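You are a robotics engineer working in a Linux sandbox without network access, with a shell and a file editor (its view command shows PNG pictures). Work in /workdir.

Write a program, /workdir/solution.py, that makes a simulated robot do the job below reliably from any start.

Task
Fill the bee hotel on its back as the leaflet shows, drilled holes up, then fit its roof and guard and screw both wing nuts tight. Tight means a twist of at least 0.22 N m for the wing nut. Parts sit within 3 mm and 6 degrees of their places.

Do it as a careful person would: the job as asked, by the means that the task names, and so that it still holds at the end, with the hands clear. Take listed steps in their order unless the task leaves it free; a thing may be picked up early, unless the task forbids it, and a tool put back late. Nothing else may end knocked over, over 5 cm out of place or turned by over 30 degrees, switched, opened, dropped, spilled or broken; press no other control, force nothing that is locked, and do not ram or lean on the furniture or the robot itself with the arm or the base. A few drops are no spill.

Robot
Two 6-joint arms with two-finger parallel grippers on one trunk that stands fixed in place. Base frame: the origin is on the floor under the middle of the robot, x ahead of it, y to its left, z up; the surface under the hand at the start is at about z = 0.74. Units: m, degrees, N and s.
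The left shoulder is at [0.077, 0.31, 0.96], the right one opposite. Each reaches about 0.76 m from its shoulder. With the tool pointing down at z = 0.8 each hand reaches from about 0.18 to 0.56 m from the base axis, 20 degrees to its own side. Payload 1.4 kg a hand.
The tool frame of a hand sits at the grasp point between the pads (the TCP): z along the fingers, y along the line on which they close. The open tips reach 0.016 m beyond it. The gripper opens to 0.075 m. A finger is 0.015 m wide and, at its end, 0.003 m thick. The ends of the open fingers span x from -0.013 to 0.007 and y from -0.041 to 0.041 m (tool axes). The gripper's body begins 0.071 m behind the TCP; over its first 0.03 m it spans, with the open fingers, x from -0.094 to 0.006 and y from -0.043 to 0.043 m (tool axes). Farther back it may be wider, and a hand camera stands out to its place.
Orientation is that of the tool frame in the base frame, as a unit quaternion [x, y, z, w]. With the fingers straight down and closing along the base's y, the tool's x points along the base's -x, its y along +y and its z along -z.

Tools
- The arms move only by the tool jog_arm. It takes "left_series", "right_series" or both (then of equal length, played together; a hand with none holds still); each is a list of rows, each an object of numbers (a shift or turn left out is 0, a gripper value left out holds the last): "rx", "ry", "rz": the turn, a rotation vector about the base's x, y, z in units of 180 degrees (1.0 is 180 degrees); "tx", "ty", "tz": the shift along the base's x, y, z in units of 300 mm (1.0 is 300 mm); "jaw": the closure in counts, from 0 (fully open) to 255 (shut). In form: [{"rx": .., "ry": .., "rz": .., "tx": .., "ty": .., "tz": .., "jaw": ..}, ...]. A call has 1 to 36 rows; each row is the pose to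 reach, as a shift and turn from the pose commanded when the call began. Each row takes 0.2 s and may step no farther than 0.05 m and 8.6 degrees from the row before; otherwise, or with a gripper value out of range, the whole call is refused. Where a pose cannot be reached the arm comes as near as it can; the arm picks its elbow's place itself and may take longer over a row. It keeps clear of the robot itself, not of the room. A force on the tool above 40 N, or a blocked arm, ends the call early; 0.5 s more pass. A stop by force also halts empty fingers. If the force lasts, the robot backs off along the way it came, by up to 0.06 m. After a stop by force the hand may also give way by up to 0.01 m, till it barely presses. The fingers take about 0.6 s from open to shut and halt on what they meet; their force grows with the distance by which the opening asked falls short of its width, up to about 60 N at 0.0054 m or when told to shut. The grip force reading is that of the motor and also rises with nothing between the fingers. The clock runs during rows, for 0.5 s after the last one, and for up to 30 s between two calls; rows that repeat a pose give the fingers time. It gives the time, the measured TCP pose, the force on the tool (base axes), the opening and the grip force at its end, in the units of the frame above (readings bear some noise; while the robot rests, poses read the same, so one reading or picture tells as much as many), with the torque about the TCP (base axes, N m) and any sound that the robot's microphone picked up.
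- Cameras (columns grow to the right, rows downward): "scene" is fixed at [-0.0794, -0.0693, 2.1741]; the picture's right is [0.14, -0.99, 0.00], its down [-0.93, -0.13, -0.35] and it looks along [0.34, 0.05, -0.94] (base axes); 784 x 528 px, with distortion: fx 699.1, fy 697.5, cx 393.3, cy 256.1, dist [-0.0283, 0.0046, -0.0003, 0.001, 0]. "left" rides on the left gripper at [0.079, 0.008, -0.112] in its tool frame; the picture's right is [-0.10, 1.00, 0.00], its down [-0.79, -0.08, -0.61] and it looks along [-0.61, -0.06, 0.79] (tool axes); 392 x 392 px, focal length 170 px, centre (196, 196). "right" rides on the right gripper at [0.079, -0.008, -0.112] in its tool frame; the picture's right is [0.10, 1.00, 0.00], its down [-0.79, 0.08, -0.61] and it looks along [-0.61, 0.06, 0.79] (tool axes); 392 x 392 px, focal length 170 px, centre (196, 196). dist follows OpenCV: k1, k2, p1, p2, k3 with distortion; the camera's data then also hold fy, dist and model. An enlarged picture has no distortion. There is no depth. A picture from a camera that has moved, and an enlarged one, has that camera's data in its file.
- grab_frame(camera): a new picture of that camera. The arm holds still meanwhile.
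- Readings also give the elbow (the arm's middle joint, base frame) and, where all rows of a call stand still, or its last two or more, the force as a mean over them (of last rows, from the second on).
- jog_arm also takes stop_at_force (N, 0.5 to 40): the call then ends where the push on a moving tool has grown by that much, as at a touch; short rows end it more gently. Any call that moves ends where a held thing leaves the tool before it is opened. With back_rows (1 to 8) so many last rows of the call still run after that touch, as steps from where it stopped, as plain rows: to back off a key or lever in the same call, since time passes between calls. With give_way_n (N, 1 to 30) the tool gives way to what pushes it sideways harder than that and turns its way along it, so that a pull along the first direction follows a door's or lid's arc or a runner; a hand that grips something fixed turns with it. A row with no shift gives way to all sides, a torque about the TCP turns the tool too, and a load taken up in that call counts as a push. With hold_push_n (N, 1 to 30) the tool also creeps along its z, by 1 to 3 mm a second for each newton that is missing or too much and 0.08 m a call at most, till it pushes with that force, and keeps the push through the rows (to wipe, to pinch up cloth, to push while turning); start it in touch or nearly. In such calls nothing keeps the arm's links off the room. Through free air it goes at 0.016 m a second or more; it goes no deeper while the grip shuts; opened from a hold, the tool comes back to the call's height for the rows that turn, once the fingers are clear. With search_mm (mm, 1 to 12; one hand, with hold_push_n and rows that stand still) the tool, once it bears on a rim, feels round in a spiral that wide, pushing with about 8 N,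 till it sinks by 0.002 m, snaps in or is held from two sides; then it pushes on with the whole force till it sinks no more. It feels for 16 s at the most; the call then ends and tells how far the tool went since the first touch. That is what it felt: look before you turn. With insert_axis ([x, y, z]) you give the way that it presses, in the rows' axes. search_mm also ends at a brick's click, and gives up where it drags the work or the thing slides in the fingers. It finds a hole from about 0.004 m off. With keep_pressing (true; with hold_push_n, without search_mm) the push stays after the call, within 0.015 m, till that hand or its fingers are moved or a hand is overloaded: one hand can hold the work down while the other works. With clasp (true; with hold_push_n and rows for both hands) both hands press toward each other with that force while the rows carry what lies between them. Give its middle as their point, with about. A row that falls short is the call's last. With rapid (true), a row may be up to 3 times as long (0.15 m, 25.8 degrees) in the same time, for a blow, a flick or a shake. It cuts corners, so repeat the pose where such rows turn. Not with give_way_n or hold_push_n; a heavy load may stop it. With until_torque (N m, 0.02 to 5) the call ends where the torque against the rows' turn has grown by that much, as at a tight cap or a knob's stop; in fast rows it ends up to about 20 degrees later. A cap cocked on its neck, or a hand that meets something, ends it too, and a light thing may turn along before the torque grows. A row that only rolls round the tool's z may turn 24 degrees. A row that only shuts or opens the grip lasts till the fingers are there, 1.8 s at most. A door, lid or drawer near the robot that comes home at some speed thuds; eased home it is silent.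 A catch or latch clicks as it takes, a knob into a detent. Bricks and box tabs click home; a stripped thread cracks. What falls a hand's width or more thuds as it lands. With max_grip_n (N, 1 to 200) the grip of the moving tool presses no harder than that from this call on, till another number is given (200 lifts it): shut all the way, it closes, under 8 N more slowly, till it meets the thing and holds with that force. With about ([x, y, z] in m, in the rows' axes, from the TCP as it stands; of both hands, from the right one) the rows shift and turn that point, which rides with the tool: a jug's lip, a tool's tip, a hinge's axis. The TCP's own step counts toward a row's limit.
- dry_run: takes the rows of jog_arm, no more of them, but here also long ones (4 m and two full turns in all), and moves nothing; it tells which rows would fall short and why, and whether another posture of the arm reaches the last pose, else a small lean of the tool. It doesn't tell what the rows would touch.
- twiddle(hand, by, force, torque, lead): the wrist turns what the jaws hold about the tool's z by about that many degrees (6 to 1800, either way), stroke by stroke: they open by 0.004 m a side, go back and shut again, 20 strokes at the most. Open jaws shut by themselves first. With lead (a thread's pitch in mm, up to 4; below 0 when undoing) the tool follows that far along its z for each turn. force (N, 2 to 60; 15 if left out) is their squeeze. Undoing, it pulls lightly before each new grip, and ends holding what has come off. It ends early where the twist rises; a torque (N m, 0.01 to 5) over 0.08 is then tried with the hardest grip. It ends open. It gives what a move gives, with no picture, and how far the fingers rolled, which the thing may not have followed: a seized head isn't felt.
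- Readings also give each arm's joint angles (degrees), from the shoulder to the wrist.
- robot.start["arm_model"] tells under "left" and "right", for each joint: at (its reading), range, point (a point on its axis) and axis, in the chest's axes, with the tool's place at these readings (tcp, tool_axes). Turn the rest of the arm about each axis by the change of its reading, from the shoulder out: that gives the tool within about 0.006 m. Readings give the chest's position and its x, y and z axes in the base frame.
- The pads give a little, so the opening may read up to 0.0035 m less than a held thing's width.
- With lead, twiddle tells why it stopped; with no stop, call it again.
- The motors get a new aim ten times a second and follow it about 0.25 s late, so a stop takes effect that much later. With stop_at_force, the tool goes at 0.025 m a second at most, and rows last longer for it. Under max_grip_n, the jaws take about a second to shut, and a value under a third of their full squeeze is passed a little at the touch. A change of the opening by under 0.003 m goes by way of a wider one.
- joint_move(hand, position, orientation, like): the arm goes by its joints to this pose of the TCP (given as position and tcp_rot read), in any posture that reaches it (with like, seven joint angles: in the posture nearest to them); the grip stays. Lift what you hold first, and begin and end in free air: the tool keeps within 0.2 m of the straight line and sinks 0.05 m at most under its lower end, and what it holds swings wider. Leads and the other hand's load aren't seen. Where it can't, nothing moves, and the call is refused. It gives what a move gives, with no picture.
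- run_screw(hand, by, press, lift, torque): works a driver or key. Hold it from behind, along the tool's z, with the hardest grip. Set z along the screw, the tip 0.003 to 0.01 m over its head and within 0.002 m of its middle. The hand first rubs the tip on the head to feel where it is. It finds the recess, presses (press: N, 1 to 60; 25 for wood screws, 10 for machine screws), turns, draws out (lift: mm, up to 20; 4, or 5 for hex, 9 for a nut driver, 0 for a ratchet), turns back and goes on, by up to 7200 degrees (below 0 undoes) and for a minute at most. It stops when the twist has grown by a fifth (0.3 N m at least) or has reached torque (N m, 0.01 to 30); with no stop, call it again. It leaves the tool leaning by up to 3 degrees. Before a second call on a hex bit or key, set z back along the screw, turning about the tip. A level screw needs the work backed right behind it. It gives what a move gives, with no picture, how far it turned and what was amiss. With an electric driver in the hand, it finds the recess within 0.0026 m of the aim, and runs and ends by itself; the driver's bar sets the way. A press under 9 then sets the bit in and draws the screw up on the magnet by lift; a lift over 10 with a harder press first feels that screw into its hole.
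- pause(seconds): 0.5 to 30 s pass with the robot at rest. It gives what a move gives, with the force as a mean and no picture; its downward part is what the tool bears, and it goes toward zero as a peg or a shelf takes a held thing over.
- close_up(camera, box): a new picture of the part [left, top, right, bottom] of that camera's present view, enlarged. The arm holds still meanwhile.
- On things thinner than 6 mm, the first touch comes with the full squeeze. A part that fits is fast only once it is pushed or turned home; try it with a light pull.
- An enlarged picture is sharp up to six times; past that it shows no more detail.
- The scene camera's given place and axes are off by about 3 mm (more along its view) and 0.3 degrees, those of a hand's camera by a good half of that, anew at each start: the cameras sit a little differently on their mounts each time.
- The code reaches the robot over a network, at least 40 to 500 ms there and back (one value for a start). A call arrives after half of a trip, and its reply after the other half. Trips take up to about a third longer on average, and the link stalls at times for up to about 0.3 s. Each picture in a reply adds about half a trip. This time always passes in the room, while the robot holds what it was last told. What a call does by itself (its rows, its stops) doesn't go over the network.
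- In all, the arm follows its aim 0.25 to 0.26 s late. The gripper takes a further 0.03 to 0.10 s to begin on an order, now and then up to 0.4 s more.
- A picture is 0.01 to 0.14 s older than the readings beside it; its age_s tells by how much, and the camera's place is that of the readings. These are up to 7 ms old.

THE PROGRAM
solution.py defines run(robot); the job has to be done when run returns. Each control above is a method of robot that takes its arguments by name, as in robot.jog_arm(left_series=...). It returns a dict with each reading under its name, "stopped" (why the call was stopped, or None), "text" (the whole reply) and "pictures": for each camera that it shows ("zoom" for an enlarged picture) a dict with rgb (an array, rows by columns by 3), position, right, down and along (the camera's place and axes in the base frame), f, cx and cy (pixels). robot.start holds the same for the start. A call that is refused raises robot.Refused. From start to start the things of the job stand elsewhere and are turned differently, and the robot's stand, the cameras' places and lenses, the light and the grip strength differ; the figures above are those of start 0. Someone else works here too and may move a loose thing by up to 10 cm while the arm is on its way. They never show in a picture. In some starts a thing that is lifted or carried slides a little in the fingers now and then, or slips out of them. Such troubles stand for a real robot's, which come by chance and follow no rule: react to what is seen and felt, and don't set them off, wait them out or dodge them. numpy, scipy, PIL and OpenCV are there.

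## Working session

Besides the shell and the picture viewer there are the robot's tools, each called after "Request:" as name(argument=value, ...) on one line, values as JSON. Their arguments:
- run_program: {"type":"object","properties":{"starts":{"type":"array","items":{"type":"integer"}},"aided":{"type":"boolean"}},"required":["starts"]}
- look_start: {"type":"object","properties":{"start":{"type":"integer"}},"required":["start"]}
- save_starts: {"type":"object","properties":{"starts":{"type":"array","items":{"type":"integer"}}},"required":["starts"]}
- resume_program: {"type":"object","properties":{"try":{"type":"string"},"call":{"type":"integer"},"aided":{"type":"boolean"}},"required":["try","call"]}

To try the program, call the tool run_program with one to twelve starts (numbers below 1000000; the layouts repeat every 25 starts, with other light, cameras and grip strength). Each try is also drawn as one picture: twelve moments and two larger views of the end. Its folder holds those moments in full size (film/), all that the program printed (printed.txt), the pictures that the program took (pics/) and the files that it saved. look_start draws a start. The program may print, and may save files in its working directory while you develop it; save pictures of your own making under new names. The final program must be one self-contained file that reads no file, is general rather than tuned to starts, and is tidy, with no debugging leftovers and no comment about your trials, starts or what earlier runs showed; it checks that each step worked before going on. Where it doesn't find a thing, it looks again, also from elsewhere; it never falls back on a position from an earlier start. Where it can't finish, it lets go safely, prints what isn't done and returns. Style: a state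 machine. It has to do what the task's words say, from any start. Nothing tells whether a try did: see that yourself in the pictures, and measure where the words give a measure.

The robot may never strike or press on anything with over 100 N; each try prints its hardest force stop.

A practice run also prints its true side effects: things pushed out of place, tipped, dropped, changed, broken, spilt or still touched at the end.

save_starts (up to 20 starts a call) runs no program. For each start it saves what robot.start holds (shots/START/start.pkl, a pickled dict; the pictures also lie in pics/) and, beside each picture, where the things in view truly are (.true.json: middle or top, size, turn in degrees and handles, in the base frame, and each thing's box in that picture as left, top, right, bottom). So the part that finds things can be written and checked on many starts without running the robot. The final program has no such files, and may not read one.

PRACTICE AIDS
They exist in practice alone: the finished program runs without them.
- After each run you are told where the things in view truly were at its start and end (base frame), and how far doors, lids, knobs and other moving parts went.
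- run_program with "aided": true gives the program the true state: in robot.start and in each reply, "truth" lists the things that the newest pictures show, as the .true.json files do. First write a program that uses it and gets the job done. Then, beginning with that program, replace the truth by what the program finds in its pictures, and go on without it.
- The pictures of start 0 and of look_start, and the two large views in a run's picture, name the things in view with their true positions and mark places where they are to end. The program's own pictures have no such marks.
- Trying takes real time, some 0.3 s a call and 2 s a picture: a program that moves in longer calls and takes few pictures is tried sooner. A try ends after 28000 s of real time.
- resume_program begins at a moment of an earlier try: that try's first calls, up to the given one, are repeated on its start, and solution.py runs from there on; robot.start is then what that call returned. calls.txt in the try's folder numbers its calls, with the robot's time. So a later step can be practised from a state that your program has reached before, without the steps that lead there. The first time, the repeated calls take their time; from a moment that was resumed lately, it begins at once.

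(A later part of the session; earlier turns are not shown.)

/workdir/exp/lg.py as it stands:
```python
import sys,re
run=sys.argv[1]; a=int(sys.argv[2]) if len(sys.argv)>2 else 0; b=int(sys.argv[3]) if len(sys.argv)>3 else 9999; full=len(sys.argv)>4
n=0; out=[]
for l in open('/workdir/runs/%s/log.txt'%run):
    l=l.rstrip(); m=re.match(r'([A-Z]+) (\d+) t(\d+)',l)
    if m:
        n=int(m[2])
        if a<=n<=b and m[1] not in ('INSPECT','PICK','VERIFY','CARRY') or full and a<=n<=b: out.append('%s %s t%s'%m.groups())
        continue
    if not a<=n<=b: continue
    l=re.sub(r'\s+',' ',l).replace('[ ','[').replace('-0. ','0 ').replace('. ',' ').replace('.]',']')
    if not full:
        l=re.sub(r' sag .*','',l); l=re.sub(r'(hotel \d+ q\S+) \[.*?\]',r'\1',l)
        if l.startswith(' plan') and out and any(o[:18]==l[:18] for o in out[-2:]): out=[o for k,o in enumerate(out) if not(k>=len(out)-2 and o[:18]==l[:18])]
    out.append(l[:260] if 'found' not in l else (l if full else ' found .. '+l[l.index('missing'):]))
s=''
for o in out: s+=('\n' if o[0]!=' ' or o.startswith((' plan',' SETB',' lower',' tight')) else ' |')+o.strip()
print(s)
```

```bash
cd /workdir; wc -l src/*.py; ls runs | tail -30
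```

```text
## Context 8 (from 20:05): memory cut, specks fallback, exp/build.py -> final.py (copy to solution.py for validation), exp/sv.py = recorded surveys (dataset(name)), t34 = detection test
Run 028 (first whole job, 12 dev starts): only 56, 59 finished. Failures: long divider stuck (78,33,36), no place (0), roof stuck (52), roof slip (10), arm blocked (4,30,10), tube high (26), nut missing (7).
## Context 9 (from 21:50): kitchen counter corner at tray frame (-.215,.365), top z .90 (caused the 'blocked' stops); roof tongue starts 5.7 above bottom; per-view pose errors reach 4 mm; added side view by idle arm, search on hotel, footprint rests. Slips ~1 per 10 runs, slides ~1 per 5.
   248 src/arm.py
    56 src/calib.py
    88 src/cam.py
   214 src/find.py
   115 src/fit.py
   140 src/geom.py
   195 src/handle.py
   209 src/job.py
    62 src/kin.py
   121 src/kinds.py
    89 src/plan.py
   254 src/planner.py
   321 src/scout.py
   131 src/shape.py
   201 src/things.py
   158 src/world.py
  2602 total
023_start7
024_start7
025_start7
026_start26
026_start7
027_start0
027_start10
027_start26
027_start30
027_start33
027_start36
027_start4
027_start52
027_start56
027_start59
027_start7
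027_start78
028_start0
028_start10
028_start26
028_start30
028_start33
028_start36
028_start4
028_start52
028_start56
028_start59
028_start7
028_start78
029_start78
```

```bash
cd /workdir; python exp/lg.py 029_start78 | head -150; cat solution.py
```

```text
 |glance 168 q0.78 [-0.2 -1.4 0.5 0.3 0 -0.1] |grasp 172 [1 1.4 2 -0.4 -0.2 0.2] gap 7.5 of 7.8 |side NONE |hotel 174 q0.88 load q0.80 [-0.6 -0.6 -0.5 0 0 -0.1] foot [3.4 -0.7 109.6] |hotel 178 q0.88 load q0.78 [-0.4 -0.8 -0.5 0.1 0.2 -0.1] foot [0.2 -0.5 90.8] |hotel 181 q0.88 load q0.78 [-0.5 -0.8 -0.4 0.1 0.1 -0.1] foot [-0.7 0.3 91.6]
lower 187 goal 0 ok (-0.4 0.3 73) (0.4 0.1 53) (0.2 -0.1 32) (-0.1 -0.1 10) (0.2 0.2 -0) |hotel 192 q0.88 |part 193 q0.88 [-0.7 -0.6 -0.5 0.1 0.9 0.1]
CHOOSE 193 t378 |again 197 q0.92 2 [-1.4 1.8 0.5 0.2 0.2 0.5]
plan l short divider (0.548 0.344 0.777) yaw 90 tilt 0 r0.49 lean 0 skew 0 gap 30 -> place lean 0 cost 1.5 0.0s |glance 200 q0.75 [0.4 1.5 0.8 0.2 0 -0.2] |grasp 203 [-0.3 -1.2 -0.2 -0.2 0.1 0.1] gap 7.3 of 7.8 |side q0.87 [-1.9 1.3 -2.9 0.4 0.1 0.4] across 0.70 |hotel 205 q0.86 both q0.93 [-0.6 -0.9 0 -0.1 -0.3 -0.3] foot [1.5 5 88.9] |hotel 211 q0.85 load q0.94 [0.1 0 0.1 0 0.1 -0.1] foot [0.2 0.6 70.5] |hotel 214 q0.84 load q0.94 [-0.1 0 0.1 0 0 0 ] foot [0.6 1.1 69.9]
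lower 219 goal -0 ok (-0.4 0.2 53) (0.1 0.1 31) (0.4 0.2 8) (-0.6 -0.0 -1) |hotel 224 q0.83 |part 225 q0.96 [-0.1 0.1 0.1 -0.2 0.1 -0.1]
CHOOSE 225 t437 |again 229 q0.94 2 [-0.9 -0.2 -0.3 0.2 0 -0.5]
plan l bamboo cane (0.364 0.492 0.768) yaw -0 tilt 1 r0.36 lean 1 skew 0 gap 40 -> place lean 0 cost 2.0 0.3s |glance 232 q0.73 [0.5 1.6 -1.7 0.3 0.1 0 ] |grasp 235 [-0.3 -0.1 0.6 0 0 0 ] gap 15.5 of 18.0 |side NONE |hotel 237 q0.88 load q0.90 [-0.5 -1.2 -0.4 0 0.1 0 ] foot [-0.1 -1.1 91.9] |hotel 241 q0.85 load q0.87 [-0.4 -1.2 -0.8 0.1 0.1 0 ] foot [1.3 0.7 70.6]
lower 246 goal 16 ok (-0.9 -0.3 54) (-0.2 -0.0 31) (-0.8 -0.5 21) (-0.4 -0.3 14) |hotel 251 q0.86 |part 252 q0.89 [-0.1 0.6 -1.2 0.3 -0.4 0 ]
CHOOSE 252 t488 |again 256 q0.95 2 [0.9 1 -0.3 0.2 0 -0.4]
plan l bamboo cane (0.420 0.363 0.776) yaw -0 tilt 0 r0.37 lean 5 skew 0 gap 40 -> place lean 5 cost 2.4 0.3s |glance 259 q0.76 [-0.2 -0.2 -1.6 0.2 -0.1 0 ] |grasp 262 [0.7 0.3 2.1 -0.1 0 -0.2] gap 15.7 of 18.0 |side q0.85 [-1.4 -0.2 -3.3 0.2 0.2 0.6] across 0.70 |hotel 264 q0.83 both q0.88 [-0.8 -1.1 -0.7 0 0.1 0 ] foot [0.8 4 91.4] |hotel 270 q0.81 load q0.87 [-0.2 0 0.4 0 0 0 ] foot [0.3 4 68.5] |hotel 273 q0.84 load q0.87 [-0.1 -0.1 0.4 0 0.1 0 ] foot [0.1 -3.2 74.7]
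lower 278 goal 16 ok (1.8 -2.6 52) (1.2 -2.5 31) (0.6 -2.1 21) (0.7 -2.1 13) |hotel 283 q0.83 |part 284 q0.96 [-0.7 0.3 -1.4 -0.4 0.6 0 ]
CHOOSE 284 t550
END 284 t550
import sys; sys.path[:0]=['/workdir/exp']
from devrun import *
def run(robot): main(robot, resume=('028_start78',165), stop=lambda j:len(PLACES)-len(j.places)>=4 or clock()>700)
```

```bash
cd /workdir; cat src/geom.py src/kin.py src/shape.py src/things.py
```

```text
import math
import numpy as np
import cv2

X, Y, Z = np.eye(3)


def vec(*a):
    return np.array(a, float)


def unit(v):
    v = np.asarray(v, float)
    return v / max(np.linalg.norm(v), 1e-12)


def norm(v):
    return float(np.linalg.norm(v))


def cross(a, b):
    return np.array([a[1] * b[2] - a[2] * b[1], a[2] * b[0] - a[0] * b[2], a[0] * b[1] - a[1] * b[0]])


def wrap(angle, period=360.0):
    return (angle + period / 2) % period - period / 2


def excess(value, limit, scale):
    """A cost that is zero up to the limit and one at `scale` beyond it."""
    return (np.maximum(value - limit, 0) / scale) ** 2


def some(rows, most):
    return rows[np.linspace(0, len(rows) - 1, min(most, len(rows))).astype(int)]


def rot(v):
    """Rotation matrix of a rotation vector in radians."""
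    return cv2.Rodrigues(np.array(v, float))[0]


def turn(axis, degrees):
    return rot(unit(axis) * math.radians(degrees))


def rotvec(R):
    s = vec(R[2, 1] - R[1, 2], R[0, 2] - R[2, 0], R[1, 0] - R[0, 1]) / 2
    n, c = norm(s), (np.trace(R) - 1) / 2
    if c < -0.99:
        return cv2.Rodrigues(np.ascontiguousarray(R))[0].ravel()
    return s * (math.atan2(n, c) / n) if n > 1e-12 else s


def angle_between(a, b):
    return math.degrees(math.atan2(norm(cross(a, b)), float(np.dot(a, b))))


def heading(v):
    return math.degrees(math.atan2(v[1], v[0]))


def pose(R=None, p=None):
    T = np.eye(4)
    if R is not None:
        T[:3, :3] = R
    if p is not None:
        T[:3, 3] = p
    return T


def inv(T):
    return pose(T[:3, :3].T, -T[:3, :3].T @ T[:3, 3])


def apply(T, points):
    return np.asarray(points, float) @ T[:3, :3].T + T[:3, 3]


def carried(poses, points):
    """The points as each of many poses places them."""
    return np.asarray(points, float) @ np.swapaxes(poses[..., :3, :3], -1, -2) + poses[..., None, :3, 3]


def placed(T, spheres):
    return np.column_stack([apply(T, spheres[:, :3]), spheres[:, 3]])


def shifted(T, d):
    step = np.zeros((*np.shape(d)[:-1], 4, 4))
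    step[..., :3, 3] = d
    return T + step


def turned(T, R, about):
    return pose(R @ T[:3, :3], about + R @ (T[:3, 3] - about))


def levelled(T, z):
    return pose(turn(Z, heading(T[:, 0])), (*T[:2, 3], z))


def nudged(T, d):
    """T shifted by d[:3] and turned about its own origin by d[3:], both in the outer frame."""
    return pose(rot(d[3:]) @ T[:3, :3], T[:3, 3] + d[:3])


def difference(A, B):
    """The nudge that takes B to A."""
    return np.concatenate([A[:3, 3] - B[:3, 3], rotvec(A[:3, :3] @ B[:3, :3].T)])


def between(A, B, s):
    return nudged(A, difference(B, A) * s)


def orthonormal(M):
    U, _, Vt = np.linalg.svd(M)
    return U @ Vt


def quat_matrix(q):
    x, y, z, w = unit(q)
    return np.array([[1 - 2 * (y * y + z * z), 2 * (x * y - z * w), 2 * (x * z + y * w)],
                     [2 * (x * y + z * w), 1 - 2 * (x * x + z * z), 2 * (y * z - x * w)],
                     [2 * (x * z - y * w), 2 * (y * z + x * w), 1 - 2 * (x * x + y * y)]])


def matrix_quat(R):
    v = rotvec(R)
    a = norm(v)
    return np.append(unit(v) * math.sin(a / 2), math.cos(a / 2))


DOWN = np.diag([-1.0, 1.0, -1.0])


def tool_axes(azimuth, lean, roll=0.0):
    """Fingers lean by `lean` from straight down toward `azimuth`; `roll` turns the hand about them."""
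    return turn(Z, azimuth) @ turn(Y, -lean) @ turn(Z, roll) @ DOWN
from geom import *

ARM_BASE = {"left": vec(0.06, 0.3, 0.96), "right": vec(0.06, -0.3, 0.96)}
MIRROR = {"left": -1.0, "right": 1.0}
JOINT_LOW = vec(-148, -88, 2, -88, 2, -118)
JOINT_HIGH = vec(173, 118, 175, 88, 178, 118)
JOINT_HOME = vec(0, 0, 90, 90, 90, 0)
JOINT_POINTS = np.array([[0, 0, 0], [0.02, 0, 0], [0.02, 0, 0.264], [0.265, 0, 0.324], [0.265, 0, 0.25],
                         [0.265, 0, 0.2147]])
TCP_HOME = vec(0.221, 0, 0.0837)
UPPER_ARM, FOREARM, FOREARM_BEND = 0.264, math.hypot(0.245, 0.06), math.atan2(0.06, 0.245)
STRETCHED = 22.0


def chain(side, q):
    """Tool pose, joint points and joint axes at the joint angles q (degrees)."""
    m = MIRROR[side]
    axes = np.array([[0, 0, m], [0, 1, 0], [0, 1, 0], [0, 1, 0], [-m, 0, 0], [0, 0, -m]], float)
    R, t = np.eye(3), ARM_BASE[side].copy()
    P, A = np.zeros((6, 3)), np.zeros((6, 3))
    for j in range(6):
        P[j], A[j] = R @ JOINT_POINTS[j] + t, R @ axes[j]
        R = R @ rot(axes[j] * math.radians(q[j] - JOINT_HOME[j]))
        t = P[j] - R @ JOINT_POINTS[j]
    return pose(R @ DOWN, R @ TCP_HOME + t), P, A


def forward(side, q):
    return chain(side, q)[0]


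def jacobian(side, q):
    """Tool shift (m) and turn (rad) per radian of each joint."""
    T, P, A = chain(side, q)
    return np.vstack([np.cross(A, T[:3, 3] - P).T, A.T])


def inverse(side, T):
    """Joint angles for one or many tool poses, with the elbow up; NaN where a pose is too far."""
    m = MIRROR[side]
    x, z = T[..., :3, 0], T[..., :3, 2]
    w = T[..., :3, 3] - 0.044 * x - 0.1663 * z - ARM_BASE[side]
    a = np.arctan2(w[..., 1], w[..., 0])
    ca, sa = np.cos(a), np.sin(a)
    z_out, z_side = z[..., 0] * ca + z[..., 1] * sa, z[..., 1] * ca - z[..., 0] * sa
    lean = np.arctan2(z_out, -z[..., 2])
    r = np.hypot(w[..., 0], w[..., 1]) - 0.074 * np.sin(lean) - 0.02
    h = w[..., 2] + 0.074 * np.cos(lean)
    c = (r * r + h * h - UPPER_ARM ** 2 - FOREARM ** 2) / (2 * UPPER_ARM * FOREARM)
    bend = np.arccos(np.where(np.abs(c) < 1, c, np.nan))
    shoulder = np.arctan2(r, h) - np.arctan2(FOREARM * np.sin(bend), UPPER_ARM + FOREARM * c)
    elbow = bend + FOREARM_BEND
    ahead = np.stack([ca * np.cos(lean), sa * np.cos(lean), np.sin(lean)], -1)
    roll = np.arctan2((ahead * T[..., :3, 1]).sum(-1), -(ahead * x).sum(-1))
    return np.degrees(np.stack([m * a, shoulder, elbow, math.pi - lean - shoulder - elbow,
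                                math.pi / 2 - m * np.arcsin(np.clip(z_side, -1, 1)), m * roll], -1))


def joint_margin(q):
    """Degrees left to the nearest joint limit or to the stretched elbow."""
    margin = np.minimum(np.minimum(q - JOINT_LOW, JOINT_HIGH - q).min(-1), (q[..., 2] - STRETCHED) / 2)
    return np.nan_to_num(margin, nan=-90.0)
from geom import *
import functools
from scipy.spatial import ConvexHull


class Shape:
    """The model of a thing: convex solids that hide and collide, and the edges that show in a picture."""

    def __init__(self, spacing=0.004):
        self.spacing = spacing
        self.hulls, self.barrels, self.starts = [], [], []
        self.planes = np.zeros((0, 4))
        self.points, self.tangents = np.zeros((0, 3)), np.zeros((0, 3))
        self.corners, self.middle, self.half, self.radius = np.zeros((0, 3)), np.zeros(3), np.zeros(3), 0.0

    def _steps(self, length, least=2):
        n = max(least, int(length / self.spacing + 0.37))
        return (np.arange(n) + 0.5) / n

    def _add(self, points, tangents):
        self.points = np.vstack([self.points, points])
        self.tangents = np.vstack([self.tangents, np.broadcast_to(tangents, np.shape(points))])

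    def line(self, a, b):
        a, b = np.array(a, float), np.array(b, float)
        self._add(a + np.outer(self._steps(norm(b - a)), b - a), unit(b - a))

    def path(self, corners, z):
        for a, b in zip(corners, corners[1:]):
            self.line((*a, z), (*b, z))

    def ring(self, x, y, z, radius):
        a = self._steps(2 * math.pi * radius, 10) * 2 * math.pi
        c, s = np.cos(a), np.sin(a)
        self._add(np.stack([x + radius * c, y + radius * s, np.full_like(a, z)], 1), np.stack([-s, c, 0 * a], 1))

    def plate(self, outline, half):
        """The edges of a flat piece whose outline is given in x and z."""
        for (xa, za), (xb, zb) in zip(outline, outline[1:] + outline[:1]):
            self.line((xa, -half, za), (xa, half, za))
            for y in (-half, half):
                self.line((xa, y, za), (xb, y, zb))

    def solid(self, corners):
        self.hulls.append(np.array(corners, float))
        planes = ConvexHull(self.hulls[-1]).equations
        self.starts.append(len(self.planes))
        self.planes = np.vstack([self.planes, planes[np.unique(np.round(planes, 5), axis=0, return_index=True)[1]]])
        self.corners = np.vstack(self.hulls)
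        self.half = np.ptp(self.corners, axis=0) / 2
        self.middle = self.corners.min(0) + self.half
        self.radius = float(np.linalg.norm(self.corners - self.middle, axis=1).max())

    def spheres(self):
        """Its outer corners and balls that fill it, as rows of x, y, z and radius."""
        step = max(0.008, self.radius / 7)
        low, high = self.corners.min(0), self.corners.max(0)
        axes = [np.linspace(a + min(step, b - a) / 2, b - min(step, b - a) / 2, round((b - a) / step + 0.5)) for a, b in zip(low, high)]
        grid = np.stack(np.meshgrid(*axes), -1).reshape(-1, 3)
        grid = grid[self.distance(grid) < 0]
        balls = np.column_stack([grid, np.minimum((grid - low).min(1), (high - grid).min(1)).clip(0, step / 2)])
        outer = some(self.corners[ConvexHull(self.corners).vertices], 32)
        return np.vstack([balls, np.column_stack([outer, np.zeros(len(outer))])])

    def prism(self, outline, z0, z1, edges=True):
        self.solid([(x, y, z) for x, y in outline for z in (z0, z1)])
        if edges:
            for z in (z0, z1):
                self.path(list(outline) + [outline[0]], z)
            for x, y in outline:
                self.line((x, y, z0), (x, y, z1))

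    def box(self, x0, x1, y0, y1, z0, z1, edges=True):
        self.prism([(x0, y0), (x1, y0), (x1, y1), (x0, y1)], z0, z1, edges)

    def cylinder(self, x, y, radius, z0, z1):
        sides = 16 if radius > 0.0085 else 8
        self.prism([(x + radius * math.cos(a), y + radius * math.sin(a))
                    for a in np.arange(sides) * 2 * math.pi / sides], z0, z1, False)
        self.barrels.append((x, y, radius, z0 + (z1 - z0) * self._steps(z1 - z0)))

    def edges(self, eye):
        """Edge points and their directions as seen from the eye, in the thing's own frame."""
        points, tangents = [self.points], [self.tangents]
        for x, y, radius, heights in self.barrels:
            toward = math.atan2(eye[1] - y, eye[0] - x)
            half = math.acos(min(1.0, radius / max(math.hypot(eye[0] - x, eye[1] - y), 1e-9)))
            for a in (toward - half, toward + half):
                points.append(np.stack([np.full_like(heights, x + radius * math.cos(a)),
                                        np.full_like(heights, y + radius * math.sin(a)), heights], 1))
                tangents.append(np.tile(Z, (len(heights), 1)))
        return np.vstack(points), np.vstack(tangents)

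    def distance(self, points):
        """Lower bound of each point's distance to the thing, below zero inside it."""
        return np.maximum.reduceat(self.planes[:, :3] @ points.T + self.planes[:, 3:], self.starts).min(0)

    def entry(self, eye, points, grow=0.0):
        """Where each line of sight first enters the thing: 0 at the eye, 1 at the point, inf if never."""
        at_eye = (self.planes[:, :3] @ eye + self.planes[:, 3] - grow)[:, None].astype(np.float32)
        slope = (self.planes[:, :3] @ (points - eye).T).astype(np.float32)
        slope[slope == 0] = 1e-12
        t = -at_eye / slope
        enter = np.maximum.reduceat(np.where(slope < 0, t, 0), self.starts)
        leave = np.minimum.reduceat(np.where(slope > 0, t, np.inf), self.starts)
        return np.where(enter < leave, enter, np.inf).min(0)


class Body:
    """A shape at a pose."""

    def __init__(self, shape, T):
        self.shape, self.T = shape, T

    @property
    def middle(self):
        return apply(self.T, self.shape.middle)

    @property
    def corners(self):
        return apply(self.T, self.shape.corners)

    def local(self, points):
        return (points - self.T[:3, 3]) @ self.T[:3, :3]

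    def distance(self, points):
        return self.shape.distance(self.local(points))

    def hides(self, eye, points, grow):
        return self.shape.entry(self.local(eye), self.local(points), grow) < 1
from shape import *

TABLE, TRAY = 0.74, 0.748
LENGTH = 0.058
RIM, FLOOR, PEG_TOP, STUD_TOP, STUD_X = 0.072, 0.012, 0.038, 0.094, 0.0786
CANE_PEGS = [(-0.0365 + i * 0.0212, -0.031 + j * 0.0135) for j in (1, -1) for i in (1, 0, -1)]
TUBE_PEGS = [(0.0365 + i * 0.016, 0.031 + j * 0.01325) for j in (1, -1) for i in (1, -1)]
LUG_TOP, SEPARATOR_TOP = 0.0587, 0.032
GUARD_PLATE = 0.007
TRAY_HALF = (0.16, 0.15)
TABLE_FRONT, TABLE_LEFT, TABLE_RIGHT = -0.207, 0.368, -0.962


def case_shape():
    s = Shape(0.005)
    outer, inner, groove, half = (0.085, 0.074), (0.0691, 0.0583), (0.0741, 0.0632), 0.0046
    s.box(-outer[0], outer[0], -outer[1], outer[1], 0, FLOOR, False)
    for a in (-1, 1):
        s.box(a * groove[0], a * outer[0], -outer[1], outer[1], 0, RIM, False)
        s.box(-outer[0], outer[0], a * groove[1], a * outer[1], 0, RIM, False)
        for b in (-1, 1):
            s.box(a * inner[0], a * outer[0], b * half, b * outer[1], 0, RIM, False)
            s.box(a * half, a * outer[0], b * inner[1], b * outer[1], 0, RIM, False)
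            s.path([(a * x, b * y) for x, y in ((groove[0], 0), (groove[0], half), (inner[0], half), inner,
                                                (half, inner[1]), (half, groove[1]), (0, groove[1]))], RIM)
            s.line((a * outer[0], b * outer[1], 0), (a * outer[0], b * outer[1], RIM))
            s.line((a * inner[0], b * half, FLOOR), (a * inner[0], b * half, RIM))
            s.line((a * half, b * inner[1], FLOOR), (a * half, b * inner[1], RIM))
        s.cylinder(a * STUD_X, 0, 0.0029, RIM, STUD_TOP)
        s.prism([(a * 0.017, 0.074), (a * 0.027, 0.074), (a * 0.028, 0.083), (a * 0.0117, 0.083)], 0, LUG_TOP, False)
    for pegs, radius in ((CANE_PEGS, 0.0047), (TUBE_PEGS, 0.0082)):
        for x, y in pegs:
            s.cylinder(x, y, radius, FLOOR, PEG_TOP - 0.0008)
            s.ring(x, y, PEG_TOP, radius - 0.0009)
    s.box(0.0353, 0.0377, -inner[1], -0.005, FLOOR, SEPARATOR_TOP, False)
    for z in (0, RIM):
        s.path([(a * outer[0], b * outer[1]) for a, b in ((1, 1), (-1, 1), (-1, -1), (1, -1), (1, 1))], z)
    return s


def divider_shape(half, notch_up):
    s, t, n = Shape(), 0.0039, 0.0047
    edge, root, back = (LENGTH, LENGTH - 0.0292, 0) if notch_up else (0, 0.0292, LENGTH)
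    outline = [(-half, back), (half, back), (half, edge), (n, edge), (n, root), (-n, root), (-n, edge), (-half, edge)]
    s.plate(outline, t)
    s.box(-half, half, -t, t, root, back, False)
    for a in (-1, 1):
        s.box(a * n, a * half, -t, t, 0, LENGTH, False)
    return s


def pipe_shape(radius, bore):
    s = Shape(0.003)
    s.cylinder(0, 0, radius, 0, LENGTH)
    for z, inward in ((0, 0.0005), (LENGTH, -0.0005)):
        s.ring(0, 0, z + inward, radius - 0.0002)
        s.ring(0, 0, z, bore)
    return s


def block_shape():
    s = Shape()
    s.box(-0.0144, 0.0144, -0.0254, 0.0254, 0, LENGTH)
    return s


def log_shape():
    s = Shape()
    s.cylinder(0, 0, 0.025, 0, LENGTH)
    for z in (0.0003, LENGTH - 0.0003):
        s.ring(0, 0, z, 0.0248)
    return s


ROOF_FOOT, ROOF_APEX, ROOF_BOARD, ROOF_TOP, TONGUE_FOOT = 0.0868, 0.0461, 0.0092, 0.0865, 0.0057


def roof_shape():
    s = Shape(0.005)
    s.prism([(-ROOF_FOOT, 0), (ROOF_FOOT, 0), (0, ROOF_APEX)], 0, 0.06)
    s.prism([(-0.0103, 0), (-0.0157, -0.009), (0.0157, -0.009), (0.0103, 0)], TONGUE_FOOT, 0.06)
    out = unit([ROOF_APEX, ROOF_FOOT])
    end = vec(0.0983, ROOF_APEX * (1 - 0.0983 / ROOF_FOOT))
    for a in (-1, 1):
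        s.prism([(0, ROOF_APEX), end * (a, 1), (end + out * ROOF_BOARD) * (a, 1),
                 (0, ROOF_APEX + ROOF_BOARD / out[1])], 0, ROOF_TOP)
    return s


def guard_shape():
    s = Shape(0.005)
    outer, inner, bar = (0.0868, 0.0719), (0.0712, 0.0602), 0.009
    for z in (0, GUARD_PLATE):
        s.path([(a * outer[0], b * outer[1]) for a, b in ((1, 1), (-1, 1), (-1, -1), (1, -1), (1, 1))], z)
        for b in (-1, 1):
            s.path([(a * inner[0], b * y) for a, y in ((1, bar), (-1, bar), (-1, inner[1]), (1, inner[1]), (1, bar))], z)
    for a in (-1, 1):
        s.box(a * inner[0], a * outer[0], -outer[1], outer[1], 0, GUARD_PLATE, False)
        s.box(-outer[0], outer[0], a * inner[1], a * outer[1], 0, GUARD_PLATE, False)
        s.ring(a * STUD_X, 0, GUARD_PLATE, 0.0035)
    s.box(-outer[0], outer[0], -bar, bar, 0, GUARD_PLATE, False)
    s.box(-0.0287, 0.0287, -0.0056, 0.0056, GUARD_PLATE, 0.0223)
    return s


def nut_shape():
    s = Shape(0.002)
    s.cylinder(0, 0, 0.0072, 0, 0.0115)
    for z in (0, 0.0115):
        s.ring(0, 0, z, 0.0071)
        s.ring(0, 0, z, 0.0036)
    for a in (-1, 1):
        wing = [(a * x, z) for x, z in ((0.0072, 0.0028), (0.0119, 0.0043), (0.0177, 0.0127), (0.0162, 0.0203),
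                                        (0.0114, 0.0203), (0.0072, 0.0115))]
        s.plate(wing, 0.0016)
        s.solid([(x, y, z) for x, z in wing for y in (-0.0016, 0.0016)])
    return s


def tray_shape():
    s = Shape(0.006)
    s.box(-TRAY_HALF[0], TRAY_HALF[0], -TRAY_HALF[1], TRAY_HALF[1], 0, TRAY - TABLE)
    for x, radius, row in ((-0.119, 0.004, np.arange(-0.121, 0.12, 0.048)), (-0.053, 0.007, np.arange(-0.063, 0.12, 0.058))):
        for y in row:
            s.cylinder(x, y, radius, 0.008, 0.018)
            s.ring(x, y, 0.018, radius)
    for x in (0.08, 0.135):
        for y in (0.01, 0.09):
            s.box(x - 0.011, x + 0.011, y - 0.009, y + 0.009, 0.008, 0.018, False)
    s.path([(0.25, TABLE_LEFT), (TABLE_FRONT, TABLE_LEFT), (TABLE_FRONT, -0.3)], 0)
    return s


def board_shape():
    s = Shape(0.006)
    s.box(-TRAY_HALF[0], TRAY_HALF[0], -TRAY_HALF[1], TRAY_HALF[1], 0, TRAY - TABLE)
    for y in (-0.047, 0.113):
        s.box(-0.103, -0.001, y - 0.005, y + 0.005, 0.008, 0.017)
    for x in (-0.103, -0.025):
        s.cylinder(x, -0.113, 0.002, 0.008, 0.018)
    return s


def leaflet_shape():
    s = Shape(0.008)
    s.solid([(x, y, z) for x, z in ((0, 0), (0.149, 0.26), (0.17, 0)) for y in (-0.21, 0.21)])
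    s.line((0, -0.21, 0.003), (0, 0.21, 0.003))
    for y in (-0.21, 0.21):
        s.line((0, y, 0.003), (0.149, y, 0.26))
    return s


FINGER = ((0.016, -0.005, 0.0045, 0.0022), (-0.015, -0.029, 0.007, 0.0068), (-0.06, -0.08, 0.009, 0.024))


@functools.lru_cache(None)
def hand_shape(gap_mm):
    """The fingers, each a thin tip on a thick root, and the gripper's body, in the tool frame."""
    s = Shape()
    for side in (-1, 1):
        for pair in zip(FINGER, FINGER[1:]):
            s.solid([(x, side * (gap_mm / 2000 + y), z) for z, x0, x1, thick in pair for x in (x0, x1) for y in (0, thick)])
    s.box(-0.094, 0.009, -0.06, 0.06, -0.2, -0.061, False)
    return s


@functools.lru_cache(None)
def hand_spheres(gap_mm, camera_side):
    """Balls that fill the hand, as rows of x, y, z and radius in the tool frame."""
    rows, table = [], np.array(FINGER)[::-1].T
    for z in (0.0147, 0.01, 0.004, -0.003, -0.011, -0.02, -0.03, -0.042, -0.054):
        x0, x1, thick = (np.interp(z, table[0], column) for column in table[1:])
        for x in np.linspace(x0 + thick / 2, x1 - thick / 2, round((x1 - x0) / max(0.004, 1.2 * thick)) + 1):
            rows += [(x, side * (gap_mm / 2000 + thick / 2), z, thick / 2) for side in (-1, 1)]
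    rows += [(x, y, -0.076, 0.02) for x in (-0.08, -0.056, -0.032, -0.008) for y in (-0.032, -0.011, 0.011, 0.032)]
    rows += [(-0.08, 0, -0.103, 0.018)] + [(x, 0, -0.128, 0.01) for x in (0.01, 0.035, 0.06)]
    rows += [(-0.044, 0, z, 0.04) for z in (-0.11, -0.14, -0.17, -0.2, -0.24)]
    return np.array(rows + [(0.087, camera_side * 0.008, -0.124, 0.019)])


def wrist_shape():
    """The room that a hand takes behind its fingers, with its camera and a margin."""
    s = Shape()
    s.box(-0.11, 0.025, -0.07, 0.07, -0.3, -0.05, False)
    s.box(0, 0.12, -0.035, 0.035, -0.16, -0.09, False)
    return s


def counter_shape():
    """The kitchen counter at the table's front left corner, in the tray's frame."""
    s = Shape()
    s.box(-0.8, TABLE_FRONT + 0.002, TABLE_LEFT - 0.018, 0.95, 0, 0.172, False)
    return s


def trunk_shape():
    s = Shape()
    s.box(-0.3, 0.155, -0.435, 0.435, 0.6, 0.89, False)
    for y in (-0.3, 0.3):
        s.cylinder(0.06, y, 0.065, 0.885, 1.025)
    return s
```

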